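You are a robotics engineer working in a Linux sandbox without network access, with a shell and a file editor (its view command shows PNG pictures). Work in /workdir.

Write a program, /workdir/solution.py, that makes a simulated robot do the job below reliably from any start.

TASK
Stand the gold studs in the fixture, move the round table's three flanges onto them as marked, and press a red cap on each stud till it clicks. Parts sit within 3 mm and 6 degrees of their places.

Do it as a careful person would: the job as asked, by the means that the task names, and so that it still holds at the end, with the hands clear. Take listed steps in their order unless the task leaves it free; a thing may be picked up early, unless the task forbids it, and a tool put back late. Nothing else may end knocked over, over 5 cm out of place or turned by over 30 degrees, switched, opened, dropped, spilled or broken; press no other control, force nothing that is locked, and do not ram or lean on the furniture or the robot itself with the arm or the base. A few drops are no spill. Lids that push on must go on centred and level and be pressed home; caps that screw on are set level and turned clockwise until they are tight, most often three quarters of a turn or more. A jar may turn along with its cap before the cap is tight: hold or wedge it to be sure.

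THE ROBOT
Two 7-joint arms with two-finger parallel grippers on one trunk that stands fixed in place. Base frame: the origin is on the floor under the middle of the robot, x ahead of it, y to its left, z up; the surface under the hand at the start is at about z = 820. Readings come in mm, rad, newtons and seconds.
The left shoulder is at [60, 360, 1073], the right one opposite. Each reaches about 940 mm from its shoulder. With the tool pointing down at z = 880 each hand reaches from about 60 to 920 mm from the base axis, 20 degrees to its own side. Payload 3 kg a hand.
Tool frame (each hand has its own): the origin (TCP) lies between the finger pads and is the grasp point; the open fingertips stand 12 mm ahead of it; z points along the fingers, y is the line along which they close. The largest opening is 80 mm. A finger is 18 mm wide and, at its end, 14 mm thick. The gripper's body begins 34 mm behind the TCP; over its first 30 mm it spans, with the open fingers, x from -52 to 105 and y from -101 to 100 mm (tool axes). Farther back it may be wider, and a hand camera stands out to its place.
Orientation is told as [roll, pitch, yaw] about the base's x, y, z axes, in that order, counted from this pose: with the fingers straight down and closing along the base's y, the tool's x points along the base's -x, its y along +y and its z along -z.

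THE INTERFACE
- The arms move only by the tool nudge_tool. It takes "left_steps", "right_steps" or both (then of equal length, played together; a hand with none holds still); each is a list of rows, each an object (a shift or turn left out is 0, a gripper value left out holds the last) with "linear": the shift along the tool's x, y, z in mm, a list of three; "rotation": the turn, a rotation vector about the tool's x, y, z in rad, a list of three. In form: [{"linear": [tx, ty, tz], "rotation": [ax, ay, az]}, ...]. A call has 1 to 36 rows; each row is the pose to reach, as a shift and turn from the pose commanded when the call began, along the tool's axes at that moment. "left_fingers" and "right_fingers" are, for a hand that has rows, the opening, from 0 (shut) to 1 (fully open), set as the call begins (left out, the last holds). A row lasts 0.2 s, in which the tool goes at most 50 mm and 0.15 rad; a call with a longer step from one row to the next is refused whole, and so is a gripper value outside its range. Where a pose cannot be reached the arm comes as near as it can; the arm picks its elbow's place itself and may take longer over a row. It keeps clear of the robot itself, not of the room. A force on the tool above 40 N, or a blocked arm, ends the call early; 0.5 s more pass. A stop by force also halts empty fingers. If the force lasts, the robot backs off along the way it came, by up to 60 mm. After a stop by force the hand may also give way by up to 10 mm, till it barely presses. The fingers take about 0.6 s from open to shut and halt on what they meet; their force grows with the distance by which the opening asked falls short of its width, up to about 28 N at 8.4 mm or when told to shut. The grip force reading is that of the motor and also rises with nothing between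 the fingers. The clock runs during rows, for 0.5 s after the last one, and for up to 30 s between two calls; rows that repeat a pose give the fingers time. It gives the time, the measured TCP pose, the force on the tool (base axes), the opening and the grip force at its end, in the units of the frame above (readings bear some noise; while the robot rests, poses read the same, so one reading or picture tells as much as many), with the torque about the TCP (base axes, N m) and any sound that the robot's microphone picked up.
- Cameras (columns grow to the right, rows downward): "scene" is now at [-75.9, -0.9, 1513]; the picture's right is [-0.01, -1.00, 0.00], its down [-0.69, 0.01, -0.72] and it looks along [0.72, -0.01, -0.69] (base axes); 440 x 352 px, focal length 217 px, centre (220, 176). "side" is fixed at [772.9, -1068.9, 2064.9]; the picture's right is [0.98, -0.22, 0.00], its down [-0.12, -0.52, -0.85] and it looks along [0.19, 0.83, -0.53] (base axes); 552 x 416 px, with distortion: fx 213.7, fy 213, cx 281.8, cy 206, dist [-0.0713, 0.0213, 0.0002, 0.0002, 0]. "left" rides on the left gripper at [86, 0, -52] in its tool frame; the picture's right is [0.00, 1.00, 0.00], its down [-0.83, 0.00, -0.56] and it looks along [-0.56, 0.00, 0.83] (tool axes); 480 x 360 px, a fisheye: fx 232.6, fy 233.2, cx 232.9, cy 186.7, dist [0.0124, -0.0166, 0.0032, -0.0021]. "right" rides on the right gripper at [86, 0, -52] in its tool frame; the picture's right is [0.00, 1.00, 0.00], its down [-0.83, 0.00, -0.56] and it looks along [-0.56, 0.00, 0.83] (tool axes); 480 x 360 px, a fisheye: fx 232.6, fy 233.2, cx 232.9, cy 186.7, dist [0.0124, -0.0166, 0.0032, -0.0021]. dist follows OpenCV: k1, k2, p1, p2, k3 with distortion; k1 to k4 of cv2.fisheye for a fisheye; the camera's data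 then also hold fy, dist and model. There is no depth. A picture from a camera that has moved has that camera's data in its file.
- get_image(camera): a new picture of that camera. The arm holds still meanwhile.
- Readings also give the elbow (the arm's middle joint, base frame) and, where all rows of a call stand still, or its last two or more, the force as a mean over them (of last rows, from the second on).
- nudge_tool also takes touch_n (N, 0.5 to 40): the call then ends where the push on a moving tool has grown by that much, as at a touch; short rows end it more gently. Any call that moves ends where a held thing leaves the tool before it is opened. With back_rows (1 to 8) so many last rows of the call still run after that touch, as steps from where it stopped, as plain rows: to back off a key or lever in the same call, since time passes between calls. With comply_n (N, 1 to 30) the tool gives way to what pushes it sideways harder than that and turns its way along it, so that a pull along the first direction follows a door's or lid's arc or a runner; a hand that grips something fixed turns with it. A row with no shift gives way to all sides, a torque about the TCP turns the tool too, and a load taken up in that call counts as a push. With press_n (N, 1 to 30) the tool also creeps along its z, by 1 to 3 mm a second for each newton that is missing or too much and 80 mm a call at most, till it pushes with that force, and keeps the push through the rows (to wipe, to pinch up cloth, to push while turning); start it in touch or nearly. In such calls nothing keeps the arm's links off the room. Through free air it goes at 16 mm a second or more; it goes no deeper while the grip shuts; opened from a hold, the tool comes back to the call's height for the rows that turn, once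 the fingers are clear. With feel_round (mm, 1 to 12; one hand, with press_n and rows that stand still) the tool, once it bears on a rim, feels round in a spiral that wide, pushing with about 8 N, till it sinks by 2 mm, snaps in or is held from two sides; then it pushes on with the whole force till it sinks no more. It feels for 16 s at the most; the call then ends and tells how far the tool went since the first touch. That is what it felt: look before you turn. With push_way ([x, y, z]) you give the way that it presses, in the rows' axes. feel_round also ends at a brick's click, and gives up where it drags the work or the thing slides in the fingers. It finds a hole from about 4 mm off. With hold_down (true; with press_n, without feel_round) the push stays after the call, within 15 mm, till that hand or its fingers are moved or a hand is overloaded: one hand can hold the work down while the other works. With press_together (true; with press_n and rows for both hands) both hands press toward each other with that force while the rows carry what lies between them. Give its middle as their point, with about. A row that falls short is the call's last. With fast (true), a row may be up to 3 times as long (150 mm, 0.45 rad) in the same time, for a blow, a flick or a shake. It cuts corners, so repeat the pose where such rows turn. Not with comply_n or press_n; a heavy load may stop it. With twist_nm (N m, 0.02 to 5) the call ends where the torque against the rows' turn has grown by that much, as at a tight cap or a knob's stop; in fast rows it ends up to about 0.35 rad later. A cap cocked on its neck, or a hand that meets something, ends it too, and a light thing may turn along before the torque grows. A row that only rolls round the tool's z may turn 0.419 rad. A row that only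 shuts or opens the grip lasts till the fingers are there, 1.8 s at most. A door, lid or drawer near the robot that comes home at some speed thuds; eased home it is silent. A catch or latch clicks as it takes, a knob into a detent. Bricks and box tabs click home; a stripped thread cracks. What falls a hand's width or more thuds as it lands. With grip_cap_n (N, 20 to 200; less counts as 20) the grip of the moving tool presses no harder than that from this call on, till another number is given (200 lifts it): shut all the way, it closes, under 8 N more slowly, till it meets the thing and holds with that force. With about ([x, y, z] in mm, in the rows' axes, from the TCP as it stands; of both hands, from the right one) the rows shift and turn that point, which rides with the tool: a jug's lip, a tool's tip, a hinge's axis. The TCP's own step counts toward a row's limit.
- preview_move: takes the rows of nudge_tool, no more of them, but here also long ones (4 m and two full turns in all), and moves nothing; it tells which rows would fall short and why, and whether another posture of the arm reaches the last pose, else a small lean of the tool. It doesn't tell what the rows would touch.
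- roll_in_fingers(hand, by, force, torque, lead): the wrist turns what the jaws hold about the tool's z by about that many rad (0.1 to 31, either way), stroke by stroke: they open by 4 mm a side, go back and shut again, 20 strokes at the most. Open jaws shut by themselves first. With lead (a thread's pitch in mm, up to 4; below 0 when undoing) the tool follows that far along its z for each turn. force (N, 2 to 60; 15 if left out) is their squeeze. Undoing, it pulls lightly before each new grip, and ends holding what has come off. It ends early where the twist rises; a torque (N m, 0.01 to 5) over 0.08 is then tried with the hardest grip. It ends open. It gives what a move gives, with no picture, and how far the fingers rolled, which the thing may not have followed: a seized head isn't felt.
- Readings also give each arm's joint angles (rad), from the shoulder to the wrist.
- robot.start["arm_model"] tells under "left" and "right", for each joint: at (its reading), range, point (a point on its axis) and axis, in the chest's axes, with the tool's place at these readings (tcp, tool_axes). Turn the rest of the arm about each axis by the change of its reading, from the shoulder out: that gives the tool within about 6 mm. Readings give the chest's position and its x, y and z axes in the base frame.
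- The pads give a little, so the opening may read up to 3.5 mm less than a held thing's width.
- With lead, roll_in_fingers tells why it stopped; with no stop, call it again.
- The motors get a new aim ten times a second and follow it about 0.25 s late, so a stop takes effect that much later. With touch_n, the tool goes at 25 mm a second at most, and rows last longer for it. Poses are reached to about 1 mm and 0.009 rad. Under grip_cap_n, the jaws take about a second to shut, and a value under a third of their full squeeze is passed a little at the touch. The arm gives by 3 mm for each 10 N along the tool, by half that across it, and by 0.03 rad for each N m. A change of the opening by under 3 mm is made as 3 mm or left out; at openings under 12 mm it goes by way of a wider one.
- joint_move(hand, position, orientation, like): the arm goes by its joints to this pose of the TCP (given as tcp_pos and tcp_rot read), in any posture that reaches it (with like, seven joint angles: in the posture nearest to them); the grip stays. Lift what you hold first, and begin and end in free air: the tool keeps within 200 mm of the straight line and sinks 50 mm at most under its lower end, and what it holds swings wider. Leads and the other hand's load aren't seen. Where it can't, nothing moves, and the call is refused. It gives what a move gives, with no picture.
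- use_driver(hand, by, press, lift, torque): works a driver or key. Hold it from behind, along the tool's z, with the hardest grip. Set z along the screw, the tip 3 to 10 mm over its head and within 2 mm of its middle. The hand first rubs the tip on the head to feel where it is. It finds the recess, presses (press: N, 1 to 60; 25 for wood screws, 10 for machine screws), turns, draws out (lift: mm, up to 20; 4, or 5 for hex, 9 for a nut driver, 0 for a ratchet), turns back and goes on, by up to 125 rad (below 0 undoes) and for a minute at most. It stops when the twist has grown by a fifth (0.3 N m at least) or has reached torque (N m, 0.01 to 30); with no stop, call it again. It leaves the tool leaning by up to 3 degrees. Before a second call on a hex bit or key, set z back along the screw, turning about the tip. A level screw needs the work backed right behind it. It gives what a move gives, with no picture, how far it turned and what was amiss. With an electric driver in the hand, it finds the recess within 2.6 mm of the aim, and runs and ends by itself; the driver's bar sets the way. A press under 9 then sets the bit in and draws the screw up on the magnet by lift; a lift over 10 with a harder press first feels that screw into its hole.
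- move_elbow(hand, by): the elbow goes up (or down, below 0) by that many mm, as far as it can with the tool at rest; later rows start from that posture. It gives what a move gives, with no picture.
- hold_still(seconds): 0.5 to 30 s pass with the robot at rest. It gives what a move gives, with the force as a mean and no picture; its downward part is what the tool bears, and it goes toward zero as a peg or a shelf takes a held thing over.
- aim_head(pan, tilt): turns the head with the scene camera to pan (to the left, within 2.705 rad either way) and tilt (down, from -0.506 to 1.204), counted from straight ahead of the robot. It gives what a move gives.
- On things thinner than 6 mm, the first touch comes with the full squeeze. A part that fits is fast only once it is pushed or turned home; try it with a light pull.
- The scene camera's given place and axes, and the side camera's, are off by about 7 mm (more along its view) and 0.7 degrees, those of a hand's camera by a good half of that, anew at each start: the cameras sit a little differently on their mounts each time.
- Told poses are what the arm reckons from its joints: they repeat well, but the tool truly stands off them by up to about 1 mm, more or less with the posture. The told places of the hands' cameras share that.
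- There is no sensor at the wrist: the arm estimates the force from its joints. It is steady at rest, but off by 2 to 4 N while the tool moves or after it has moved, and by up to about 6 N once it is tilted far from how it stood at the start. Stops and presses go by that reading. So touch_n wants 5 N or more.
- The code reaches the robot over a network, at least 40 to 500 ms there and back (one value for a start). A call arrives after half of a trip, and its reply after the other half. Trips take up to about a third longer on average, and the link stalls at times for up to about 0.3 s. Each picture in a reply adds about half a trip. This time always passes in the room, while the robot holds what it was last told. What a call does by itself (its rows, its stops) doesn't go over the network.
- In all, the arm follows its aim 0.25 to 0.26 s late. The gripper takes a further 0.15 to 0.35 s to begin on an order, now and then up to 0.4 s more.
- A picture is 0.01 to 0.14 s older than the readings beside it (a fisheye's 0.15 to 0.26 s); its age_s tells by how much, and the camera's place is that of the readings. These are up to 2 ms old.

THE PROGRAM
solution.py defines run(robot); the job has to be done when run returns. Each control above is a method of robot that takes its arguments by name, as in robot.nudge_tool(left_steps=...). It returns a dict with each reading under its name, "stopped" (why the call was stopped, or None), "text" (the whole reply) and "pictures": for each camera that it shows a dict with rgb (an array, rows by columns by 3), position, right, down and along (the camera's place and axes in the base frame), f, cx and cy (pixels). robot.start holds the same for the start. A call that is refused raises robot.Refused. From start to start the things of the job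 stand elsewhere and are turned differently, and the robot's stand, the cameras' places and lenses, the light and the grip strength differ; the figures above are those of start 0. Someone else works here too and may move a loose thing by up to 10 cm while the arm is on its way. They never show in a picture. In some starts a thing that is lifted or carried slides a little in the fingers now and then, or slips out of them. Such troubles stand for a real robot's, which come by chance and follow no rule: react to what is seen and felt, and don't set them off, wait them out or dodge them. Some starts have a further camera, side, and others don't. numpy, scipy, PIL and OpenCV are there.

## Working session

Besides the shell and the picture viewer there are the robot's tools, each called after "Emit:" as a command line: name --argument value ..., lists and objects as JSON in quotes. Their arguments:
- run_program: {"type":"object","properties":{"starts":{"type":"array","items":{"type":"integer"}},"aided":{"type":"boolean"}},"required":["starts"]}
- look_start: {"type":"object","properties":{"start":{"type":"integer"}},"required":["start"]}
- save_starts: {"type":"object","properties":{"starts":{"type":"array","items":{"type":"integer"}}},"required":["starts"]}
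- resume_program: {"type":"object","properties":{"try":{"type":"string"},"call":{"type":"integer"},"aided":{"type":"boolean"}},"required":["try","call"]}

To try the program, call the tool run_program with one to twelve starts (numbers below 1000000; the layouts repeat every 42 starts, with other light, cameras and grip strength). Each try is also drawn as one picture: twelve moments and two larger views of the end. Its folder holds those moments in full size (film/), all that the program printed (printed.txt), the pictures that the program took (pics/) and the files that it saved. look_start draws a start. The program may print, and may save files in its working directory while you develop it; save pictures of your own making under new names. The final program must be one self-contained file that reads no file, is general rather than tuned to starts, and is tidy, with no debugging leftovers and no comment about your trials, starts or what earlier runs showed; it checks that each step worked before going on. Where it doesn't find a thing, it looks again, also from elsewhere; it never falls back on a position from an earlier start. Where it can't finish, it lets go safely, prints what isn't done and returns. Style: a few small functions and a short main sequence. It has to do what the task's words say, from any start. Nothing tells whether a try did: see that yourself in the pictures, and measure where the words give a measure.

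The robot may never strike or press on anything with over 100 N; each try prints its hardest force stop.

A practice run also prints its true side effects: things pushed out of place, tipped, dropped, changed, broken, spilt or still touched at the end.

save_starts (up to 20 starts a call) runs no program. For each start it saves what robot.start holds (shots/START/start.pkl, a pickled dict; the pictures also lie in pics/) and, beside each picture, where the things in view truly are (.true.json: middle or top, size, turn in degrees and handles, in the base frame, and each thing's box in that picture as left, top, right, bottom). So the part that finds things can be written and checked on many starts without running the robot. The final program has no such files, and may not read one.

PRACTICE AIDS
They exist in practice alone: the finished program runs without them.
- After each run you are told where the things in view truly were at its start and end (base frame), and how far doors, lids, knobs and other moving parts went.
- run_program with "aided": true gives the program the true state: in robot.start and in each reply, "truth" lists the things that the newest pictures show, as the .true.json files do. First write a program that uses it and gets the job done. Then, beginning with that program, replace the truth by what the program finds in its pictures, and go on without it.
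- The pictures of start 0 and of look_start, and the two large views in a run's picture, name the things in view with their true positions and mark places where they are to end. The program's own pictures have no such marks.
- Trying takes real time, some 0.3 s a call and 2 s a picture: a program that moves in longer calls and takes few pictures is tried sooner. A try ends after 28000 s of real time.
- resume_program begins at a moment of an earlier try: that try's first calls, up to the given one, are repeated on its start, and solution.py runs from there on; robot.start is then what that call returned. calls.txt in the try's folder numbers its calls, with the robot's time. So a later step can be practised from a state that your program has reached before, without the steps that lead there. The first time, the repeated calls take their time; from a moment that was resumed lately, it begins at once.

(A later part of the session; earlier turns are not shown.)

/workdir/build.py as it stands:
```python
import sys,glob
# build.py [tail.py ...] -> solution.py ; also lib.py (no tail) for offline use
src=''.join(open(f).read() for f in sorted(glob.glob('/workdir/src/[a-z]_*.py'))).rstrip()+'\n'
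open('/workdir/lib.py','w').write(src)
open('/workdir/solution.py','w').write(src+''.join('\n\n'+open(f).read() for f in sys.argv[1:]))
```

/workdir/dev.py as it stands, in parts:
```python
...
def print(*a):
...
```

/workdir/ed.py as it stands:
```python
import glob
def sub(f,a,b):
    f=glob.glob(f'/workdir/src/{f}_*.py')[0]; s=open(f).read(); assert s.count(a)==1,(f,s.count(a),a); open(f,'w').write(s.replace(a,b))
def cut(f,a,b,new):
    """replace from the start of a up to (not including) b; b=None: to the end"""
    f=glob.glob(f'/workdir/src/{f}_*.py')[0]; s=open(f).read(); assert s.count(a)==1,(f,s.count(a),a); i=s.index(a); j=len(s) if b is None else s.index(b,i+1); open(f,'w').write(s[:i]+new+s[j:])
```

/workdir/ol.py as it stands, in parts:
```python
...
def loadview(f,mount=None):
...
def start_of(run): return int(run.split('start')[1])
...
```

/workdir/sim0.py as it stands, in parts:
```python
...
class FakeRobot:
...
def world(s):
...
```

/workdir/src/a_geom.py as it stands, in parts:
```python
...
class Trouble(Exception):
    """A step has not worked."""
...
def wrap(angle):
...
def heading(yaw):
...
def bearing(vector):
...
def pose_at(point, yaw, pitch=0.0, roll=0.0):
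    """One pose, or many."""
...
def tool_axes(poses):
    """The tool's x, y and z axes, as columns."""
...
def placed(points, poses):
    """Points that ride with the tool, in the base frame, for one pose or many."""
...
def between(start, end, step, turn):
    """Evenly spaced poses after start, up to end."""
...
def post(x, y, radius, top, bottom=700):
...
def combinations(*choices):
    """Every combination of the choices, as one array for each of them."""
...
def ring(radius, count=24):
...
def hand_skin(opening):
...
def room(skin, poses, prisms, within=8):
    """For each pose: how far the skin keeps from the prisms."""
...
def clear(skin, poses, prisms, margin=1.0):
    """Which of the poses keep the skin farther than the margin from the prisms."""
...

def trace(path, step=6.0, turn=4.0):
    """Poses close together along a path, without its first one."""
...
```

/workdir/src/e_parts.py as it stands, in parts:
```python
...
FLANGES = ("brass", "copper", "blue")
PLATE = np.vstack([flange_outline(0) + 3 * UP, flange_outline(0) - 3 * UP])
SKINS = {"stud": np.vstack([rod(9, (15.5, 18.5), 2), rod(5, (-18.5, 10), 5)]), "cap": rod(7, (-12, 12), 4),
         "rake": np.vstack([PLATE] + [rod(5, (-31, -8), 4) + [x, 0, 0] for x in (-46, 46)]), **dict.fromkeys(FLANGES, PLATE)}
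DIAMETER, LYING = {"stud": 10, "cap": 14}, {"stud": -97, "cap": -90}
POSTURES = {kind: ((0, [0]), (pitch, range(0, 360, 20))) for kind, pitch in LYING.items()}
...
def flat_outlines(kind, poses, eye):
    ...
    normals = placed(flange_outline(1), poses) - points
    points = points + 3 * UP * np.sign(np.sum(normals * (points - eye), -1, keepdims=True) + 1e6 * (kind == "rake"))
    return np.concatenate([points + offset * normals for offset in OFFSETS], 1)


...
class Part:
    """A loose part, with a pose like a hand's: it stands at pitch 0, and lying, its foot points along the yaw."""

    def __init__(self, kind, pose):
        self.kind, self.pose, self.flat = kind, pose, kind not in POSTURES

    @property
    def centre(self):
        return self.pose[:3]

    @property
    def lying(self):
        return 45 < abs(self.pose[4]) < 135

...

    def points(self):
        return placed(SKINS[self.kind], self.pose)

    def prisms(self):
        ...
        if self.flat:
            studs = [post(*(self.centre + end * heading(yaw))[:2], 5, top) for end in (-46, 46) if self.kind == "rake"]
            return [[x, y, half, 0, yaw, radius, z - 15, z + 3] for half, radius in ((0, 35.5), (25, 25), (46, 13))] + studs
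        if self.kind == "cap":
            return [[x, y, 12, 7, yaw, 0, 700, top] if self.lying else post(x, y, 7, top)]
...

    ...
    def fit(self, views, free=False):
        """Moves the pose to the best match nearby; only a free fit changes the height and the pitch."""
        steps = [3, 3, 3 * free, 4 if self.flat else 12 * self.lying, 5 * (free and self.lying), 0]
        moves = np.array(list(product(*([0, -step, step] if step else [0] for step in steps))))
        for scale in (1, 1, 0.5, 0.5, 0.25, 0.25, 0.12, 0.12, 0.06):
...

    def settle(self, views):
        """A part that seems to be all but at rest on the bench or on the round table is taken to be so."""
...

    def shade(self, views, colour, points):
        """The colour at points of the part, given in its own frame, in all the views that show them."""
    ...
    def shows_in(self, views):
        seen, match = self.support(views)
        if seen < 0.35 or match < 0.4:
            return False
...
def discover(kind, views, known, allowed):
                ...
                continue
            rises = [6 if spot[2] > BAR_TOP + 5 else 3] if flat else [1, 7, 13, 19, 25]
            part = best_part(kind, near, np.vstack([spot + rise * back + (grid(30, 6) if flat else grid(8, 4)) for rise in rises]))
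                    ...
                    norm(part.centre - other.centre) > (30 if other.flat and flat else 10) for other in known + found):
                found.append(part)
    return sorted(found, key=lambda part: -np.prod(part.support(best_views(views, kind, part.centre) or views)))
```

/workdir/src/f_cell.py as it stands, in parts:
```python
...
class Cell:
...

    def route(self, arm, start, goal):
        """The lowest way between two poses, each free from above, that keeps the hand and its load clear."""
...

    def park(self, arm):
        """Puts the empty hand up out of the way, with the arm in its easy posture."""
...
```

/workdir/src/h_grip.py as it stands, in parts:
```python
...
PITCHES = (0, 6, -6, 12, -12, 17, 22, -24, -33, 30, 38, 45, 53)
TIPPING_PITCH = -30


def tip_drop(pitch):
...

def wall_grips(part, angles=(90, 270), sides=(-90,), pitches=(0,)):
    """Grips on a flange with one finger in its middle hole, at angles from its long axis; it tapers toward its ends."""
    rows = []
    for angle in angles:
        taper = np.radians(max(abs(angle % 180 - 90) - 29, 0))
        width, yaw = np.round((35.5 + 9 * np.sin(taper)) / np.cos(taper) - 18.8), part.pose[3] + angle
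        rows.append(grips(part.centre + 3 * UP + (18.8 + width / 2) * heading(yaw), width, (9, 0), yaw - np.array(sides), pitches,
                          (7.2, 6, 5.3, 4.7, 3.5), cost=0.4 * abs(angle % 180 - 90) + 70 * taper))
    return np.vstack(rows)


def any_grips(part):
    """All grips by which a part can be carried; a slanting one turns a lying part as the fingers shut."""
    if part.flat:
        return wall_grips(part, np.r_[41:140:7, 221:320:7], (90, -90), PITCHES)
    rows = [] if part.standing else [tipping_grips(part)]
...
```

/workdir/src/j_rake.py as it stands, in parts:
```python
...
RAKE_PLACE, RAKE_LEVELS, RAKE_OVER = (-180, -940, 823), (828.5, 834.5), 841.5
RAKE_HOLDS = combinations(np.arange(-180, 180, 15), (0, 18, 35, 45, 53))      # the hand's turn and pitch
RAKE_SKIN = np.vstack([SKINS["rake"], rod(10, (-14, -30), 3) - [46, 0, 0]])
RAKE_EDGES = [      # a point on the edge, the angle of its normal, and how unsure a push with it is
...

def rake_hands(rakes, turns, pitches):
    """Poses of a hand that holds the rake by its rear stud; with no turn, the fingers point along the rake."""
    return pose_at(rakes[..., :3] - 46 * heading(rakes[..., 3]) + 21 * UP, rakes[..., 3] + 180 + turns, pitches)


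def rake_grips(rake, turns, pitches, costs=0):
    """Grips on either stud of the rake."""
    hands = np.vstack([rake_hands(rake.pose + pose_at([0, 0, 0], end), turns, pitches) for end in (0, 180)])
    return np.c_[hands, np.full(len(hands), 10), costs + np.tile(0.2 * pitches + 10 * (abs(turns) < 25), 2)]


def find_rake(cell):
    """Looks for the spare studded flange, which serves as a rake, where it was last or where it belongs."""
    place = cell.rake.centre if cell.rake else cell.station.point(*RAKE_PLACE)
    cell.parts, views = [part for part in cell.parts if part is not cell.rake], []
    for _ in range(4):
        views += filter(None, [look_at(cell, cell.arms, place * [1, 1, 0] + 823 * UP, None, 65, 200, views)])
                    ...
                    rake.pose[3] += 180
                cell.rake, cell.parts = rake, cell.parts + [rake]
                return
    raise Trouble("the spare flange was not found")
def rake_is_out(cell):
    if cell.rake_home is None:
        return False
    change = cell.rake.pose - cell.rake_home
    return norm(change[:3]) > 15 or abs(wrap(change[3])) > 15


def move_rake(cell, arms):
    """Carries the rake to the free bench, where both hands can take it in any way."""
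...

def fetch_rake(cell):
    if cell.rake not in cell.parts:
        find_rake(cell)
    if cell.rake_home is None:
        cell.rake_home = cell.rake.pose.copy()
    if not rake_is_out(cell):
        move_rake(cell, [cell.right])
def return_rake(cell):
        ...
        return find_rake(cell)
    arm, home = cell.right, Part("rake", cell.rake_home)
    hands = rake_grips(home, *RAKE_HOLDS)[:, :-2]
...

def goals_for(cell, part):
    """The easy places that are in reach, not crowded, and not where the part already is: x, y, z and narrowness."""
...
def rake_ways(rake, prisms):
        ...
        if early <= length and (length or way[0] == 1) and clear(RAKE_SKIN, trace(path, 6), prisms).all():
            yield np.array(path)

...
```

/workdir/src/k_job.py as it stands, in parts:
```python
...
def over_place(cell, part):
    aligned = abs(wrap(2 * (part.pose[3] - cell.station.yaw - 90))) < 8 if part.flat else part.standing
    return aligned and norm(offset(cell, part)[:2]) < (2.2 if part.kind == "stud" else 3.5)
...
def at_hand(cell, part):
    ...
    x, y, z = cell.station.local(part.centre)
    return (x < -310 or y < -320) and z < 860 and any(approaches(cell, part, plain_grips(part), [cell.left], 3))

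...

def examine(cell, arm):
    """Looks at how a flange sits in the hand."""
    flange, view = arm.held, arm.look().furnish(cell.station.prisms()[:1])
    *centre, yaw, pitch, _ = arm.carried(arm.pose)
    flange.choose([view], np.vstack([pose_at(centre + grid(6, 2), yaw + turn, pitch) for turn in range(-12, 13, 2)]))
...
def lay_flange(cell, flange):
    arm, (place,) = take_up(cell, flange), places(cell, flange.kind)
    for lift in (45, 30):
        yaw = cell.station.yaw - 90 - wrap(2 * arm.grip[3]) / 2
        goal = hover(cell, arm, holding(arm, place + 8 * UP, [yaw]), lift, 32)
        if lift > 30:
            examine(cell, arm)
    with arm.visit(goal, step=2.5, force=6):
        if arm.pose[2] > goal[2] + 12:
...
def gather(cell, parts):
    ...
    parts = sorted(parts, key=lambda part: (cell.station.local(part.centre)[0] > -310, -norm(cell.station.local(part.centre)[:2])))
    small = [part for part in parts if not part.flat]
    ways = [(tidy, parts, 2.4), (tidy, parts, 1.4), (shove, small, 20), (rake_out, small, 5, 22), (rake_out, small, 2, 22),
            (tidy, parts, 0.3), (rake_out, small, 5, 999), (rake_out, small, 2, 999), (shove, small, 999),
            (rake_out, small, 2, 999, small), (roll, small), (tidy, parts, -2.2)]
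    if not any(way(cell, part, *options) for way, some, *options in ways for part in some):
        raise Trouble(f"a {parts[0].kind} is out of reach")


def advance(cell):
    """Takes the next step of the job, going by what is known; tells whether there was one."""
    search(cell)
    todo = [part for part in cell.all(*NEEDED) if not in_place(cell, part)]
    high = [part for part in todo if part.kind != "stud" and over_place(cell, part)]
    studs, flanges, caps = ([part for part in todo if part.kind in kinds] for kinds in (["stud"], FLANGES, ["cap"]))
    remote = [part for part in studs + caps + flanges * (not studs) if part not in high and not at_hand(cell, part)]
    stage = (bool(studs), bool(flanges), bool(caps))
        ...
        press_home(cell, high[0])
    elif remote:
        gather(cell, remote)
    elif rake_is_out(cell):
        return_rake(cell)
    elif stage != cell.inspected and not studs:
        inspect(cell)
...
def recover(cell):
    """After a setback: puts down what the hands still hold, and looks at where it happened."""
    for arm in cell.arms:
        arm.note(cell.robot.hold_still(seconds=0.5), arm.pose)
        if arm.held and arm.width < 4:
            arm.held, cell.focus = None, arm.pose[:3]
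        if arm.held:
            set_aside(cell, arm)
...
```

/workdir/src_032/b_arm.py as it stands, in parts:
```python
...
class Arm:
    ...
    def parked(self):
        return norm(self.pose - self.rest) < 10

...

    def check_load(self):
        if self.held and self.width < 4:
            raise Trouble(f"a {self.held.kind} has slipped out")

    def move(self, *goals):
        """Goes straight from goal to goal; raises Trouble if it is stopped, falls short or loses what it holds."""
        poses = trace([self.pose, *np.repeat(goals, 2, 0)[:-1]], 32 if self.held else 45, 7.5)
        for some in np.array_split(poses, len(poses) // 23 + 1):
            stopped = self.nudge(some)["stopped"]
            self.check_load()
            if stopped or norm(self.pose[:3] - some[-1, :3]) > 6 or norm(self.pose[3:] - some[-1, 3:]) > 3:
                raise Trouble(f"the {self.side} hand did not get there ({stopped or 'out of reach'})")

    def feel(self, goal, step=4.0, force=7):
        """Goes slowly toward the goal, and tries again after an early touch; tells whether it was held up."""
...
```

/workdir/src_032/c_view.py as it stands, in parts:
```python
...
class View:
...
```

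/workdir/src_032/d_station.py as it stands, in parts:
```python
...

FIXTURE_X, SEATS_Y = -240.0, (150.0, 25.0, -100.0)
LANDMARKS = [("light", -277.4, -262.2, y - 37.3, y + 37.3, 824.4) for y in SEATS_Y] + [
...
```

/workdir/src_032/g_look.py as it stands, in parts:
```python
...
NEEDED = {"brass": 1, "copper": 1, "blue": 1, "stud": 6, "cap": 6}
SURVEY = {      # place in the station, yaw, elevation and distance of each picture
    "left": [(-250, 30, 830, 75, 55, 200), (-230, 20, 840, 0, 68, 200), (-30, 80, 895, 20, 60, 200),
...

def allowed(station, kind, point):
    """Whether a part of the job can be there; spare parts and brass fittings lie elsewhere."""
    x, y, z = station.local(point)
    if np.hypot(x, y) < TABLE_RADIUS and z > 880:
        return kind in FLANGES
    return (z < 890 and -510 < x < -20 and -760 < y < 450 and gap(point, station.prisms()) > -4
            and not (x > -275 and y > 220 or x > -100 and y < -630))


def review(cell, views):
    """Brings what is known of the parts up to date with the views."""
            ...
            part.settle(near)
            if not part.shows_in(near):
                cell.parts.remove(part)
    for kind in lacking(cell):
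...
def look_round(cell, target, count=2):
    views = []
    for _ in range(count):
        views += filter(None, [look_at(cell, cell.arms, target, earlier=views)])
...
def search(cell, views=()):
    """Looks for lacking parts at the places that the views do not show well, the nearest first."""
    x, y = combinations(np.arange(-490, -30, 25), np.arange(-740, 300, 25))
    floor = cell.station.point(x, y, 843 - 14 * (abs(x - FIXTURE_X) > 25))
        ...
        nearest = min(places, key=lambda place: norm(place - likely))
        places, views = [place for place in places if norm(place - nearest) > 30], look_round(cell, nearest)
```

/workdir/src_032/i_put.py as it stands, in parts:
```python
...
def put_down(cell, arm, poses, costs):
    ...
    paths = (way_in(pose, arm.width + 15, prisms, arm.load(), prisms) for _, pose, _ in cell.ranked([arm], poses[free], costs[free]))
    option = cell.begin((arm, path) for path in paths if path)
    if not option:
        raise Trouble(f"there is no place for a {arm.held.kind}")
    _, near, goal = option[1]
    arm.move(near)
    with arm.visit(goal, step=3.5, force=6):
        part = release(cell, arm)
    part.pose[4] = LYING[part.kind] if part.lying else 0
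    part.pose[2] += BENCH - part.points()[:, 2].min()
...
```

```bash
cd /workdir && cat > t_x.py <<'EOF'
from ed import *
# ---- arm: keep track of the load, retry a short move
sub('b','''    def check_load(self):
        if self.held and self.width < 4:
            raise Trouble(f"a {self.held.kind} has slipped out")
''','''    def check_load(self):
        """Keeps track of what the hand holds; raises Trouble if that is gone."""
        if self.held:
            self.held.pose = self.carried(self.pose)
            if self.width < 4:
                raise Trouble(f"a {self.held.kind} has slipped out")

    def at(self, pose):
        return norm(self.pose[:3] - pose[:3]) < 4 and norm(self.pose[3:] - pose[3:]) < 2.5
''')
sub('b','''            stopped = self.nudge(some)["stopped"]
            self.check_load()
            if stopped or norm(self.pose[:3] - some[-1, :3]) > 6 or norm(self.pose[3:] - some[-1, 3:]) > 3:
''','''            stopped = self.nudge(some)["stopped"]
            self.check_load()
            if not stopped and not self.at(some[-1]) and norm(self.pose - some[-1]) < 25:
                stopped = self.nudge(between(self.pose, some[-1], 5, 2))["stopped"]
            if stopped or not self.at(some[-1]):
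''')
sub('b','32 if self.held else 45','26 if self.held else 45')
sub('b','return norm(self.pose - self.rest) < 10','return self.at(self.rest)')
# ---- routes
cut('f','    def route(self, arm, start, goal):','    def park(self, arm):','''    def leg(self, arm, start, end):
        """The two ends of the lowest way, between two poses or above them, that keeps the hand and its load clear."""
        skin, prisms = np.vstack([hand_skin(arm.width), arm.load()]), self.obstacles()
        ways = [[start, end]] + [[pose_at([*start[:2], z], *start[3:]), pose_at([*end[:2], z], *end[3:])]
                                 for z in max(start[2], end[2]) + np.arange(0, 400, 12)]
        for way in ways:
            if room(skin, between(*way, 14, 7), prisms, 13).min() > 12:
                return way
        raise Trouble("there is no free way")

    def detour(self, start, end):
        """Two places by which a load keeps over the open bench, where it is easily picked up if it slips out."""
        lane = self.station.point(LANE_X, np.arange(-940, 240, 40), min(start[2], end[2]))
        places, prisms = np.vstack([start, end, lane]), self.obstacles()[1:]
        prisms[:, 6:] = 0, 100
        nearness = 70 - gap(np.linspace(places, places[:, None], 15) * [1, 1, 0] + 50 * UP, prisms, 70).clip(0)
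        risks = norm(places - places[:, None], axis=-1) * (300 + np.mean(nearness ** 2, 0))
        totals = risks[0][:, None] + risks + risks[1] + 0.01 * np.tri(len(places))
        return places[list(np.unravel_index(totals.argmin(), totals.shape))]

    def routes(self, arm, goal):
        """Routes to the goal: a detour for a load, the direct one, and one that turns the hand where the arm is at ease."""
        easy = arm.shoulder + 520 * heading(bearing(goal[:3] - arm.shoulder)) - 70 * UP
        for places in [self.detour(arm.pose[:3], goal[:3])] * bool(arm.held) + [[], [easy, easy]]:
            stops = distinct([arm.pose, *(pose_at(place, *end[3:]) for place, end in zip(places, (arm.pose, goal))), goal])
            corners = [pose for start, end in zip(stops, stops[1:]) for pose in self.leg(arm, start, end)]
            yield distinct([arm.pose, *corners, goal])[1:] or [goal]

''')
sub('a','''def trace(path,''','''def distinct(path):
    return path[:1] + [b for a, b in zip(path, path[1:]) if norm(a - b) > 0.1]


def trace(path,''')
sub('d','FIXTURE_X, SEATS_Y = -240.0, (150.0, 25.0, -100.0)','FIXTURE_X, LANE_X, SEATS_Y = -240.0, -345.0, (150.0, 25.0, -100.0)')
sub('i','option = cell.begin((arm, path) for path in paths if path)','option = cell.begin((arm, path[1:]) for path in paths if path)')
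sub('i','''    _, near, goal = option[1]
    arm.move(near)
    with arm.visit(goal, step=3.5, force=6):''','''    with arm.visit(option[1][-1], step=3.5, force=6):''')
sub('i','part.pose[4] = LYING[part.kind] if part.lying else 0','part.pose[4:] = LYING[part.kind] if part.lying else 0, 0')
sub('j','''            yield np.array(path)''','''            yield np.array([path[1] + pose_at(22 * UP, 0), *path[1:]])''')
EOF
python t_x.py && sed -i 's/path\[1\] + pose_at(22 \* UP, 0)/shifted(path[1], 22 * UP)/' src/j_rake.py && python build.py && cat t_grasp.py && python t_sl.py 032
```

```text
from sim0 import *
import sys
def graspable(c,p,m): return next(approaches(c,p,any_grips(p),c.arms,m),None)
def name(c,p): return '%s%s(%d,%d)'%(p.kind,'L'*int(p.lying),*c.station.local(p.centre)[:2])
for s in [int(a) for a in sys.argv[1].split(',') if a] if ',' in sys.argv[1] else range(int(sys.argv[1]),42,2):
    c=world(s); t=time.time(); out=[]; c.rake=Part('rake',pose_at([0,0,823],0)); n=0
    for p in c.all('stud','cap'):
        x,y,_=c.station.local(p.centre)
        if y<-460 or x<-240: c.parts.remove(p)
    while c.all('stud','cap') and n<9:
        left=sorted(c.all('stud','cap'),key=lambda p:-norm(c.station.local(p.centre)[:2])); done=False
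        for m in (2.4,1.4,'shove','rake5','rake2',0.3,'rake5a','rake2a','shovea','rake2i',-2.2):
            for p in left:
                if m=='roll' and not(p.kind=='cap' and p.lying): continue
                if m in('shove','shovea'):
                    t1=time.time(); o=next(finger_plans(c,shoves(c,p,999 if m[-1]=='a' else 20)),None)
                    if o:
                        d=(o[1][-1]-o[1][-2])[:3]; a=name(c,p); p.pose=shifted(p.pose,d-4*unit(d)); n+=1
                        out.append('%s %s->%s p%d o%d %.0fs'%(m,a,name(c,p)[-11:],o[1][-1][4],o[2],time.time()-t1)); done=True; break
                elif str(m)[:4]=='rake':
                    t1=time.time(); o=next(rake_plans(c,p,int(m[4]),999 if m[-1] in 'ai' else 22,left if m[-1]=='i' else ()),None)
                    if o:
                        d=o[1][-1,:3]-o[1][-2,:3]; a=name(c,p); p.pose=shifted(p.pose,d-5*unit(d)); n+=1
                        out.append('R%s %s->%s p%d %.0fs'%(m[4:]+'H'*int(o[2]>0),a,name(c,p)[-11:],o[4],time.time()-t1)); done=True; break
                elif norm(c.station.local(p.centre)[:2])>170 and graspable(c,p,m):
                    c.parts.remove(p); done=True
                    if m<2: out.append('m%.1f %s'%(m,name(c,p)))
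            if done: break
            if '-v' in sys.argv: print('  no',m,'%.0fs'%(time.time()-t),out[-1:],flush=True)
        if not done: break
    print(s,'%.0fs'%(time.time()-t),' ; '.join(out),'| LEFT' if c.all('stud','cap') else '',*[name(c,p) for p in c.all('stud','cap')],flush=True)
032_start100 L 16 grasps 16
032_start101 L 17 grasps 55
  #37 t1311 +7s l stud pp0 hp0 w9.0 from(-201,-326) at(-238 167 937) row8  
  #42 t1444 +3s l stud pp0 hp0 w8.6 from(-385,-147) at(-306 -77 888) row5  
  #48 t1605 +5s l blue pp0 hp0 w16.6 from(-122,60) at(-321 -191 926) row11 set_aside 
  #55 t1834 +4s l brass pp0 hp0 w16.6 from(-340,-128) at(-272 131 902) row12  
032_start105 L 21 grasps 45
  #33 t1351 +2s l brass pp0 hp-24 w15.0 from(57,-111) at(38 -132 935) row4  
032_start108 L 24 grasps 31
  #6 t256 +7s r stud pp0 hp0 w8.9 from(-203,-538) at(-384 -280 886) row1 set_aside 
  #26 t881 +2s r rake pp0 hp0 w9.1 from(-180,-941) at(-186 -987 887) row4  
  #30 t1043 +2s r rake pp0 hp0 w9.1 from(-335,-344) at(-316 -386 886) row4  
  #31 t1080 +6s r rake pp0 hp0 w9.1 from(-319,-349) at(-212 -847 920) row15  
032_start114 L 30 grasps 70
  #6 t315 +7s r cap pp-90 hp0 w23.8 from(-286,-449) at(-427 62 919) row18 set_aside 
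  #8 t377 +4s r stud pp0 hp0 w8.8 from(-113,-486) at(-152 -445 933) row5 set_aside 
  #10 t441 +6s r cap pp-91 hp-30 w13.0 from(-221,-394) at(-374 -207 915) row17 set_aside 
  #20 t896 +4s r rake pp0 hp0 w9.0 from(-342,-215) at(-296 -150 944) row8  
  #37 t2234 +2s r stud pp0 hp30 w8.5 from(-103,-160) at(-125 -178 886) row4  
  #38 t2270 +6s r stud pp0 hp-12 w8.8 from(-111,-166) at(-402 123 928) row17 set_aside 
  #44 t2497 +4s l stud pp0 hp0 w9.0 from(-430,-105) at(-285 54 888) row7  
  #49 t2634 +4s l stud pp0 hp0 w9.0 from(-428,225) at(-404 191 920) row4  
  #57 t2889 +4s l brass pp0 hp53 w15.5 from(-12,-100) at(-167 -77 936) row5 set_aside 
  #63 t3114 +3s l brass pp0 hp0 w16.8 from(-385,-105) at(-388 -58 903) row4  
032_start115 L 31 grasps 19
  #6 t314 +5s l cap pp-90 hp-30 w12.9 from(-428,-286) at(-435 -200 925) row12 set_aside 
  #19 t726 +4s l cap pp-90 hp12 w24.4 from(-84,-198) at(-123 -180 923) row5 set_aside 
032_start122 L 38 grasps 16
032_start124 L 40 grasps 23
  #20 t772 +40s r rake pp0 hp45 w8.9 from(-337,-281) at(-257 65 863) row5 sweep 
032_start125 L 41 grasps 44
032_start96 L 12 grasps 85
  #49 t1334 +7s r cap pp-90 hp12 w12.8 from(-340,-412) at(-337 -412 864) row4 set_aside 
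  #68 t2064 +3s l copper pp0 hp0 w16.8 from(-0,142) at(8 167 942) row4  
  #72 t2208 +4s l copper pp0 hp0 w16.8 from(-340,-323) at(-314 -176 903) row8  
  #75 t2320 +11s l blue pp0 hp0 w16.4 from(-340,-476) at(-267 -99 887) row1 examine 
  #76 t2365 +6s l copper pp0 hp0 w16.8 from(-342,-355) at(-267 24 902) row18  
032_start98 L 14 grasps 16
  #8 t352 +14s l cap pp-90 hp-30 w13.3 from(-388,-258) at(-420 -191 840) row13 set_aside 
  #16 t629 +8s r rake pp0 hp0 w9.2 from(-180,-939) at(-372 -180 929) row12 set_aside 
032_start99 L 15 grasps 39/workdir/t_sl.py:11: DeprecationWarning: 'count' is passed as positional argument
  ctx=[re.sub(r'.*?\] +','',x,1).split()[0] for x in L[last[6]+1:i] if re.search(r'\] +(set_aside|sweep|examine)',x)]
```

```bash
cd /workdir && for k in rake brass copper blue stud cap; do echo -n "$k: "; cat runs/03[012]_*/log.txt | grep "confirm $k" | sed -E 's/.*sup ([0-9.]+) (-?[0-9.]+).*/\1 \2/' | awk '$1>0.4{print $2}' | sort -n | awk '{a[NR]=$1} END{print NR, a[1],a[2],a[3],a[int(NR*.05)+1],a[int(NR*.2)+1],a[int(NR/2)]}'; done; cat t_survey.py; cat t_show.py t_pt.py; grep -n "slipped" runs/032_start96/log.txt | cut -c1-80
```

```text
rake: 133 0.41 0.41 0.41 0.43 0.78 1.03
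brass: 95 0.48 0.59 0.60 0.60 0.74 0.88
copper: 64 0.71 0.72 0.76 0.77 0.84 0.92
blue: 48 0.70 0.71 0.72 0.72 0.83 0.86
stud: 228 0.50 0.51 0.53 0.70 0.84 0.91
cap: 480 0.60 0.64 0.67 0.83 0.92 0.95
def run(robot):
    c=Cell(robot); L,R=c.left,c.right
    c.park(R); L.move(pose_at([480,180,1150],0)); v=L.look(); score,c.station=spot_station(v); log(score,c.station.origin,c.station.yaw); S=c.station
    for x,y,yaw,el,d in [(-250,30,75,55,200),(-230,20,0,68,200),(-40,0,-20,65,270),(-110,0,-170,85,260),(-235,-120,-90,58,200)]:
        v=c.look_at(L,S.point(x,y,830),yaw,el,d); log(x,y,yaw,v is not None,np.array(L.joints))
    for b in (178,198,214):
        v=c.look_at(L,S.point(*(150*heading(b))[:2],830),b-180,30,215); log(b,v is not None,np.array(L.joints))
    for x,y,yaw,el,d in [(-240,-270,0,65,220),(-130,-270,90,75,230),(-110,-330,175,72,220),(-160,-520,175,72,220),(-180,-940,150,65,190),(-180,-940,90,75,190),(-240,-500,0,65,220),(-170,-420,-70,65,230)]:
        v=c.look_at(R,S.point(x,y,830),yaw,el,d); log(x,y,yaw,v is not None,np.array(R.joints))
# t_show.py run n,n,.. [kind] : crops of views with true outlines
from ol import *
import sys

def tparts(v):
    out=[]
    for t in v.truth or []:
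        k=KIND.get(t['name'])
        if not k: continue
        ce=np.array(t['centre'],float)
        if k in FLANGES: pose=pose_at(ce,t['yaw'])
        elif k=='rake': pose=pose_at([*ce[:2],ce[2]-14],t['yaw'])
        elif t['tilt']<45: pose=pose_at(ce,0)
        elif k=='cap': pose=pose_at(ce,t['yaw']-90,-t['tilt'])
        else: pose=pose_at(ce,t['yaw']+90,-97)
        out.append(Part(k,pose))
    return out
if __name__=='__main__':
    run=sys.argv[1]; ims=[]
    crop=tuple(map(int,sys.argv[3].split(','))) if len(sys.argv)>3 else (140,90,330,300)
    s=float(sys.argv[4]) if len(sys.argv)>4 else 2
    for n in sys.argv[2].split(','):
        v=loadview(f'runs/{run}/view{int(n):03d}.pkl')
        ims.append(dots(v,[],s,crop,n))
    sheet(ims,int(sys.argv[5]) if len(sys.argv)>5 else 4)
# t_pt.py run x,y,z [half px] : crops of the nearest views round a station point
from t_show import *
import sys
run=sys.argv[1]; P=np.array(list(map(float,sys.argv[2].split(','))))
h=int(sys.argv[3]) if len(sys.argv)>3 else 50
cx=np.array(C[str(start_of(run)%42)] if isinstance(C,dict) else C[start_of(run)%42]); S=Station(np.r_[cx[:2],0],0); Q=S.point(*P)
L=[]
for f in sorted(glob.glob(f'runs/{run}/view*.pkl'))[16:]:
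    v=loadview(f)
    if norm(v.eye-Q)>300: continue
    v.furnish(S.prisms())
    if np.isfinite(v.sample('light',Q[None]))[0] and all(unit(v.eye-Q)@unit(w.eye-Q)<0.98 for w in L): L.append(v)
L=sorted(L,key=lambda v:norm(v.eye-Q))[:8]; ims=[]
for v in L:
    u,w=v.project(Q).astype(int); u=np.clip(u,h,480-h); w=np.clip(w,h,360-h)
    ims.append(dots(v,[(Q[None],(0,0,255))],360/(2*h),(u-h,w-h,u+h,w+h),v.name[-7:-4]+' %s'%S.local(v.eye).astype(int)))
sheet(ims,4)
510:[1334|2059|c916|v116] ### Setback: a cap has slipped out
742:[2064|3024|c1340|v166] ### Setback: a copper has slipped out
789:[2208|3218|c1441|v182] ### Setback: a copper has slipped out
826:[2320|3372|c1511|v190] ### Setback: a blue has slipped out
842:[2365|3429|c1547|v196] ### Setback: a copper has slipped out
```

```bash
cd /workdir && grep "confirm rake" runs/03[012]_*/log.txt runs/029_*/log.txt | sed -E 's/.log.txt//; s/runs.//; s/ +/ /g' | awk '{for(i=1;i<=NF;i++) if($i=="sup") {if($(i+2)<0.72) print}}' | cut -c1-170 | head -40
```

```text
032_start114:[1050|1401|c597|v86] confirm rake[-332.9 -241.2 823. 48.4 0. ] sup 0.79 0.65 err [ 0.7 1.1 -14. ] tyaw -130.0 tilt 0
032_start124:[ 811|1153|c516|v69] confirm rake[-206.5 -300.5 823. 210.5 0. ] sup 0.46 0.43 
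032_start124:[ 824|1177|c521|v70] confirm rake[-207.8 -300.9 823. 208. 0. ] sup 0.44 0.48 
032_start124:[ 826|1182|c526|v71] confirm rake[-209.5 -300.9 823. 208.8 0. ] sup 0.46 0.47 
032_start124:[ 863|1229|c547|v74] confirm rake[-205.8 -300.3 823. 209.8 0. ] sup 0.44 0.43 
032_start124:[ 876|1251|c552|v75] confirm rake[-203.9 -300.3 823. 210. 0. ] sup 0.41 0.44 
032_start124:[ 918|1313|c572|v78] confirm rake[-210.4 -300.3 823. 209.2 0. ] sup 0.44 0.49 
032_start124:[ 921|1319|c577|v79] confirm rake[-209.3 -299.9 823. 210.2 0. ] sup 0.45 0.41 
032_start124:[ 958|1368|c598|v82] confirm rake[-213.6 -298.8 823. 214. 0. ] sup 0.47 0.41 
032_start124:[ 963|1374|c604|v83] confirm rake[-211.9 -300.1 823. 210.4 0. ] sup 0.46 0.45 
032_start124:[ 968|1382|c610|v84] confirm rake[-219.3 -300.1 823. 212.7 0. ] sup 0.52 0.41 
032_start124:[ 971|1386|c615|v85] confirm rake[-225.1 -303.3 823. 207.9 0. ] sup 0.57 0.43 
032_start124:[ 994|1420|c631|v88] confirm rake[-228.6 -299.7 823. 213.4 0. ] sup 0.60 0.43 
032_start124:[1095|1561|c693|v100] confirm rake[-211.7 -300.8 823. 212.2 0. ] sup 0.47 0.42 
032_start99:[ 755|1084|c478|v66] confirm rake[-382.9 159.4 823. 121.7 0. ] sup 0.79 0.63 err [ 2.4 -0.2 -14. ] tyaw -60.0 tilt 0
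029_start12:[ 751|1013|c478|v66] confirm rake[-341. -324. 823. 417.7 0. ] sup 1.00 0.71 err [ 0.8 1.1 -14. ] tyaw -122.0 tilt 0
029_start30:[1612|1980|c893|v124] confirm rake[-343.1 -236.1 823. 264.7 0. ] sup 0.76 0.66 err [ -0.4 1.1 -14. ] tyaw 85.0 tilt 0
029_start40:[ 985|1265|c583|v82] confirm rake[-334.6 -277.4 823. 472.7 0. ] sup 1.00 0.64 err [ 0.5 0.4 -14. ] tyaw -68.0 tilt 0
029_start40:[1025|1311|c604|v83] confirm rake[-337.8 -280.9 823. 464.2 0. ] sup 1.00 0.67 err [ 0.3 -0.1 -14. ] tyaw -76.0 tilt 0
029_start40:[1046|1334|c618|v86] confirm rake[-338.6 -280.3 823. 464.9 0. ] sup 0.85 0.68 err [ -0.5 0.5 -14. ] tyaw -76.0 tilt 0
```

```bash
cd /workdir && cat > t_x.py <<'EOF'
from ed import *
# ---- tilted flat parts
sub('e','''    points = points + 3 * UP * np.sign(np.sum(normals * (points - eye), -1, keepdims=True) + 1e6 * (kind == "rake"))
''','''    faces = np.sign(np.sum(normals * (points - eye), -1, keepdims=True) + 1e6 * (kind == "rake"))
    points = points - 3 * faces * tool_axes(poses)[:, None, :, 2]
''')
sub('e','self.kind, self.pose, self.flat = kind, pose, kind not in POSTURES','self.kind, self.pose, self.flat, self.glimpsed = kind, pose, kind not in POSTURES, False')
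sub('e','''    def points(self):
''','''    @property
    def leaning(self):
        return self.flat and norm(self.pose[4:]) > 3

    def points(self):
''')
sub('e','''            studs = [post(*(self.centre + end * heading(yaw))[:2], 5, top) for end in (-46, 46) if self.kind == "rake"]
            return [[x, y, half, 0, yaw, radius, z - 15, z + 3] for half, radius in ((0, 35.5), (25, 25), (46, 13))] + studs
''','''            studs = [post(*tip[:2], 5, tip[2]) for tip in placed(np.array([[-46, 0, -31], [46, 0, -31]]), self.pose)]
            plate = [[x, y, half, 0, yaw, radius, z - 15, placed(PLATE, self.pose)[:, 2].max()]
                     for half, radius in ((0, 35.5), (25, 25), (46, 13))]
            return plate + studs * (self.kind == "rake")
''')
sub('e','''        """Moves the pose to the best match nearby; only a free fit changes the height and the pitch."""
        steps = [3, 3, 3 * free, 4 if self.flat else 12 * self.lying, 5 * (free and self.lying), 0]
''','''        """Moves the pose to the best match nearby; only a free fit changes the height and the slope."""
        steps = [3, 3, 3 * free, 4 if self.flat else 12 * self.lying, 5 * free * (self.lying or self.leaning), 5 * free * self.leaning]
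''')
cut('e','    def settle(self, views):','    def shade(','''    def lean(self, views):
        """Lets a flat part lean on something, if it matches clearly better so."""
        self.pose = pose_at(self.centre, self.pose[3])
        score, level = self.fit(views, True), self.pose
        if self.support(views)[1] < 0.8:
            *shift, turn, slope, way = combinations((0, -7, 7), (0, -7, 7), (0, -9, 9), (0, -12, 12), (10, 22, 35), range(0, 360, 30))
            self.choose(views[:3], level + pose_at(np.transpose(shift), turn, *(slope * heading(way).T[:2])))
            if self.fit(views, True) < score + 0.06 * len(views):
                self.pose = level

    def settle(self, views):
        """A part that seems to be all but at rest on the bench or on the round table is taken to be so."""
        if self.flat and len(views) > 1:
            self.lean(views)
        if self.leaning:
            return
        self.land(views)
        resting = pose_at(self.centre, self.pose[3], LYING[self.kind] if self.lying else self.pose[4] * (not self.flat))
        resting[2] += BENCH - placed(SKINS[self.kind], resting)[:, 2].min()
        if self.flat and self.centre[2] > 880:
            resting[2] = np.clip(self.centre[2], TABLE_TOP + 3.5, TABLE_TOP + 6)
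        if abs(resting[2] - self.pose[2]) < (5 if self.flat else 2.2):
            self.pose = resting
            self.fit(views)

''')
sub('e','if seen < 0.35 or match < 0.4:','if seen < 0.35 or match < (0.53 if self.kind == "rake" else 0.4):')
sub('e','rises = [6 if spot[2] > BAR_TOP + 5 else 3] if flat else [1, 7, 13, 19, 25]','rises = [4, 18] if flat else [1, 7, 13, 19, 25]')
sub('e','''                found.append(part)
''','''                part.glimpsed = part.support([view for view in near if norm(view.eye - spot) < 300] or near[:1])[0] < 1.5
                found.append(part)
''')
# ---- looking
cut('g','def allowed(','def review(','''def allowed(station, kind, point):
    """Whether a part of the job can be there; spare parts and brass fittings lie elsewhere."""
    x, y, z = station.local(point)
    if np.hypot(x, y) < TABLE_RADIUS and z > 880:
        return kind in FLANGES
    return z < 895 and gap(point, station.prisms()) > -4 and any(x0 < x < x1 and y0 < y < y1 for x0, x1, y0, y1 in WORK_AREA)


''')
sub('g','''SURVEY = {''','''WORK_AREA = ((-510, -275, -900, 600), (-275, -100, -760, 220), (-100, -20, -630, 220), (-20, 130, -280, 220))
SURVEY = {''')
sub('g','''            if not part.shows_in(near):
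''','''            if part.glimpsed or not part.shows_in(near):
''')
sub('g','x, y = combinations(np.arange(-490, -30, 25), np.arange(-740, 300, 25))','x, y = combinations(np.arange(-490, 130, 25), np.arange(-890, 600, 25))')
sub('g','''        places, views = [place for place in places if norm(place - nearest) > 30], look_round(cell, nearest)
''','''        places, views = [place for place in places if norm(place - nearest) > 30], look_round(cell, nearest)


def take_stock(cell):
    """Finds the lacking parts, and has a good look at those that were only glimpsed."""
    search(cell)
    for centre in [part.centre for part in cell.parts if part.glimpsed]:
        look_round(cell, centre, 3)
    for part in cell.parts:
        part.glimpsed = False
    search(cell)
''')
# ---- grips on a leaning flange
cut('h','def wall_grips(','def any_grips(','''def wall_grips(part, angles=(90, 270), sides=(-90,), pitches=(0,)):
    """Grips on a flange with one finger in its middle hole, at angles from its long axis; it tapers toward its ends."""
    rows = []
    for angle in angles:
        taper = np.radians(max(abs(angle % 180 - 90) - 29, 0))
        width = np.round(min((35.5 + 9 * np.sin(taper)) / np.cos(taper), 59) - 18.8)
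        anchor, = placed((18.8 + width / 2) * heading([-angle + 180]) - 3 * UP, part.pose)
        rows.append(grips(anchor, width, (9, 0), bearing(anchor - part.centre) - np.array(sides), pitches,
                          (7.2, 6, 5.3, 4.7, 3.5) + (10, 13) * int(part.leaning), cost=0.4 * abs(angle % 180 - 90) + 70 * taper))
    return np.vstack(rows)


''')
sub('h','np.r_[41:140:7, 221:320:7]','np.r_[0, 41:140:7, 180, 221:320:7]')
# ---- rake
sub('j','''def fetch_rake(cell):
    if cell.rake not in cell.parts:
        find_rake(cell)
    if cell.rake_home is None:
        cell.rake_home = cell.rake.pose.copy()
''','''def fetch_rake(cell):
    if not cell.rake:
        find_rake(cell)
        cell.rake_home = cell.rake.pose.copy()
''')
sub('j','''    if cell.rake not in cell.parts:
        return find_rake(cell)
    arm, home''','''    arm, home''')
sub('j','''    if cell.rake_home is None:
        return False
    change''','''    if not cell.rake:
        return False
    change''')
sub('j','''    cell.parts, views = [part for part in cell.parts if part is not cell.rake], []
''','''    views = []
''')
sub('j','return norm(change[:3]) > 15 or','return cell.rake.leaning or norm(change[:3]) > 15 or')
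# ---- job
sub('k','aligned = abs(wrap(2 * (part.pose[3] - cell.station.yaw - 90))) < 8 if part.flat else part.standing','aligned = abs(wrap(2 * (part.pose[3] - cell.station.yaw - 90))) < 8 and norm(part.pose[4:]) < 12 if part.flat else part.standing')
sub('k','return (x < -310 or y < -320) and z < 860 and any(','return (x < -310 or y < -320) and z < 860 and not part.leaning and any(')
sub('k','''    for lift in (45, 30):
        yaw = cell.station.yaw - 90 - wrap(2 * arm.grip[3]) / 2
        goal = hover(cell, arm, holding(arm, place + 8 * UP, [yaw]), lift, 32)
        if lift > 30:
            examine(cell, arm)
''','''    examine(cell, arm)
    yaw = cell.station.yaw - 90 - wrap(2 * arm.grip[3]) / 2
    goal = hover(cell, arm, holding(arm, place + 8 * UP, [yaw]), 30, 32)
''')
sub('k','''    if not any(way(cell, part, *options) for way, some, *options in ways for part in some):
''','''    if not any(way(cell, part, *options) for way, some, *options in ways for part in some):
        stuck = cell.chance.choice(parts)
        cell.focus, stuck.glimpsed = stuck.centre, True
''')
sub('k','''    search(cell)
    todo''','''    if cell.rake and cell.rake not in cell.parts:
        find_rake(cell)
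    take_stock(cell)
    todo''')
sub('k','remote = [part for part in studs + caps + flanges * (not studs) if part not in high and not at_hand(cell, part)]','remote = [part for part in studs + caps + flanges if part not in high and not at_hand(cell, part)]\n    small = [part for part in remote if not part.flat]')
sub('k','''    elif remote:
        gather(cell, remote)
    elif rake_is_out(cell):
        return_rake(cell)
''','''    elif small:
        gather(cell, small)
    elif rake_is_out(cell):
        return_rake(cell)
    elif remote:
        gather(cell, remote)
''')
sub('k','''    for arm in cell.arms:
        arm.note(cell.robot.hold_still(seconds=0.5), arm.pose)
        if arm.held and arm.width < 4:
            arm.held, cell.focus = None, arm.pose[:3]
''','''    cell.inspected = None
    for arm in cell.arms:
        arm.note(cell.robot.hold_still(seconds=0.5), arm.pose)
        if arm.held and arm.width < 4:
            arm.held, cell.focus = None, arm.held.centre
''')
EOF
python t_x.py && python build.py && grep -n "def advance" -A36 src/k_job.py | head -50
```

```text
150:def advance(cell):
151-    """Takes the next step of the job, going by what is known; tells whether there was one."""
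152-    if cell.rake and cell.rake not in cell.parts:
153-        find_rake(cell)
154-    take_stock(cell)
155-    todo = [part for part in cell.all(*NEEDED) if not in_place(cell, part)]
156-    high = [part for part in todo if part.kind != "stud" and over_place(cell, part)]
157-    studs, flanges, caps = ([part for part in todo if part.kind in kinds] for kinds in (["stud"], FLANGES, ["cap"]))
158-    remote = [part for part in studs + caps + flanges if part not in high and not at_hand(cell, part)]
159-    small = [part for part in remote if not part.flat]
160-    stage = (bool(studs), bool(flanges), bool(caps))
161-    if high:
162-        press_home(cell, high[0])
163-    elif small:
164-        gather(cell, small)
165-    elif rake_is_out(cell):
166-        return_rake(cell)
167-    elif remote:
168-        gather(cell, remote)
169-    elif stage != cell.inspected and not studs:
170-        inspect(cell)
171-        cell.inspected = stage
172-    elif studs:
173-        seat_stud(cell, studs[0])
174-    elif flanges:
175-        lay_flange(cell, flanges[0])
176-    elif caps:
177-        cap_stud(cell, caps[0])
178-    else:
179-        return False
180-    return True
181-
182-
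183-def recover(cell):
184-    """After a setback: puts down what the hands still hold, and looks at where it happened."""
185-    cell.inspected = None
186-    for arm in cell.arms:
```

```bash
cd /workdir && cat > t_x.py <<'EOF'
from ed import *
cut('j','def rake_hands(','def find_rake(','')
sub('j','RAKE_HOLDS = combinations(np.arange(-180, 180, 15), (0, 18, 35, 45, 53))      # the hand\'s turn and pitch\n','')
sub('h','TIPPING_PITCH = -30\n','TIPPING_PITCH = -30\nRAKE_HOLDS = combinations(np.arange(-180, 180, 15), (0, 18, 35, 45, 53))      # the hand\'s turn and pitch\n')
sub('h','def any_grips(part):','''def rake_hands(rakes, turns, pitches):
    """Poses of a hand that holds the rake by its rear stud; with no turn, the fingers point along the rake."""
    return pose_at(placed(np.array([[46, 0, -21]]), rakes)[..., 0, :], rakes[..., 3] + 180 + turns, pitches)


def rake_grips(rake, turns, pitches, costs=0):
    """Grips on either stud of the rake."""
    ends = rake.pose, pose_at(rake.centre, rake.pose[3] + 180, *-rake.pose[4:])
    hands = np.vstack([rake_hands(end, turns, pitches) for end in ends])
    return np.c_[hands, np.full(len(hands), 10), costs + np.tile(0.2 * pitches + 10 * (abs(turns) < 25), 2)]


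def any_grips(part):''')
sub('h','''    if part.flat:
        return wall_grips(part, np.r_''','''    if part.kind == "rake":
        return rake_grips(part, *RAKE_HOLDS)
    if part.flat:
        return wall_grips(part, np.r_''')
cut('j','def move_rake(','def goals_for(','''def fetch_rake(cell):
    """Brings the rake to the free bench, where both hands can take it in any way."""
    if not any(tidy(cell, cell.rake, margin) for margin in (2.4, 0.3)):
        raise Trouble("the spare flange is out of reach")


def return_rake(cell):
    """Puts the rake back as it was found, by a grip that also suits that place."""
    arm, home = cell.right, Part("rake", cell.rake_home)
    hands = rake_grips(home, *RAKE_HOLDS)[:, :-2]
    costs = 2 * arm.strain(hands) + 500 * (room(hand_skin(25), hands, cell.obstacles(cell.rake)[1:]) < 7)
    if cell.rake.leaning or not pick(cell, cell.rake, lambda rake: rake_grips(rake, *RAKE_HOLDS, costs), [arm]):
        return fetch_rake(cell)
    offsets, turns = np.vstack([ring(0, 1), ring(8, 6)] * 3), np.repeat([0, -5, 5], 7)
    poses = resting(arm, home.centre + offsets, home.pose[3] - arm.grip[3] + turns, arm.pose[4])
    put_down(cell, arm, poses, norm(offsets, axis=1) + abs(turns))


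''')
sub('j','''                cell.rake, cell.parts = rake, cell.parts + [rake]
''','''                cell.rake_home = cell.rake_home if cell.rake else rake.pose.copy()
                cell.rake, cell.parts = rake, cell.parts + [rake]
''')
sub('j','''        fetch_rake(cell)
        hands = rake_hands(path''','''        if not cell.rake:
            find_rake(cell)
        if cell.rake.leaning or cell.station.local(cell.rake.centre)[0] > -310:
            fetch_rake(cell)
        hands = rake_hands(path''')
sub('k','''    small = [part for part in parts if not part.flat]
    ways =''','''    small = [part for part in parts if not part.flat]
    beside = [other for other in cell.parts if other not in parts and (other is cell.rake or not over_place(cell, other))
              and gap(np.vstack([part.points() for part in parts]), other.prisms()).min() < 25]
    ways =''')
sub('k','''    ways = [(tidy, parts, 2.4), (tidy, parts, 1.4), (shove''','''    ways = [(tidy, parts, 2.4), (tidy, parts, 1.4), (tidy, beside, 1.4), (shove''')
EOF
python t_x.py && python build.py && cat > t_rev.py <<'EOF'
# offline: review on the survey views of runs; errors, glimpsed, leaning, phantoms
from sim0 import *
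from t_show import tparts
import sys
for run in sys.argv[1:]:
    run=run.split('/')[-1]
    st=sorted(glob.glob(f'runs/{run}/state*.pkl'))
    d=pickle.load(open(st[0],'rb')); S=Station(*d['station'])
    V=[loadview(f) for f in sorted(glob.glob(f'runs/{run}/view*.pkl'))[1:16]]
    for v in V:
        m,b,_,_=d['arms'][v.side=='right']; v.tcp=v.tcp+b; v.remount(m); v.furnish(S.prisms())
    c=Cell(FakeRobot()); c.station=S; t=time.time(); review(c,V); t=time.time()-t
    T=world(start_of(run)%42).parts; out=[]
    for p in c.parts:
        e=min(norm(p.centre-q.centre) for q in T if q.kind==p.kind)
        if e>3 or p.glimpsed or p.leaning: out.append('%s(%d,%d) e%.1f%s%s'%(p.kind,*S.local(p.centre)[:2],e,' G'*int(p.glimpsed),' lean%s'%p.pose[4:]*int(p.leaning)))
    ph=[p for k in NEEDED for p in discover(k,V,c.parts,lambda *a: allowed(S,*a))]
    print(run,'%.0fs'%t,'lack',lacking(c),' | '.join(out),'PH',*['%s%s%.2f'%(p.kind,S.local(p.centre).astype(int),p.support(best_views(V,p.kind,p.centre) or V)[1]) for p in ph],flush=True)
EOF
(timeout 570 python t_rev.py $(ls -d runs/032_* | head -6) > /tmp/a.txt 2>&1 &); timeout 570 python t_rev.py $(ls -d runs/032_* | tail -6) > /tmp/b.txt 2>&1; sleep 15; cat /tmp/a.txt /tmp/b.txt
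```

```text
032_start100 54s lack [] stud(-283,-232) e0.3 G | cap(-135,-581) e0.3 G PH
032_start101 65s lack [] cap(-135,-572) e0.5 G PH
032_start105 53s lack []  PH
032_start108 63s lack [] copper(63,110) e1.7 lean[ 2.5 -2.2] | stud(-280,-618) e0.8 G PH
032_start114 73s lack [] copper(38,120) e4.1 | cap(-120,-563) e0.8 G PH
032_start115 33s lack [] brass(63,-97) e3.2 G | copper(19,120) e2.9 lean[-0.3   4.35] | stud(-143,-585) e1.1 G | stud(-275,-588) e1.2 G | cap(-126,-542) e0.5 G PH
032_start122 70s lack [] brass(13,-139) e0.4 lean[-1.25  2.8 ] | stud(-135,-557) e1.2 G PH
032_start124 57s lack []  PH
032_start125 48s lack [] brass(55,-123) e3.8 G PH
032_start96 64s lack [] brass(51,-130) e0.9 G lean[ 3.75 -1.46] | copper(0,141) e0.5 lean[-2.2   4.61] PH
032_start98 64s lack [] stud(-126,-534) e1.3 G | stud(-107,-605) e1.2 G PH
032_start99 44s lack [] stud(-237,-276) e1.2 G PH
```

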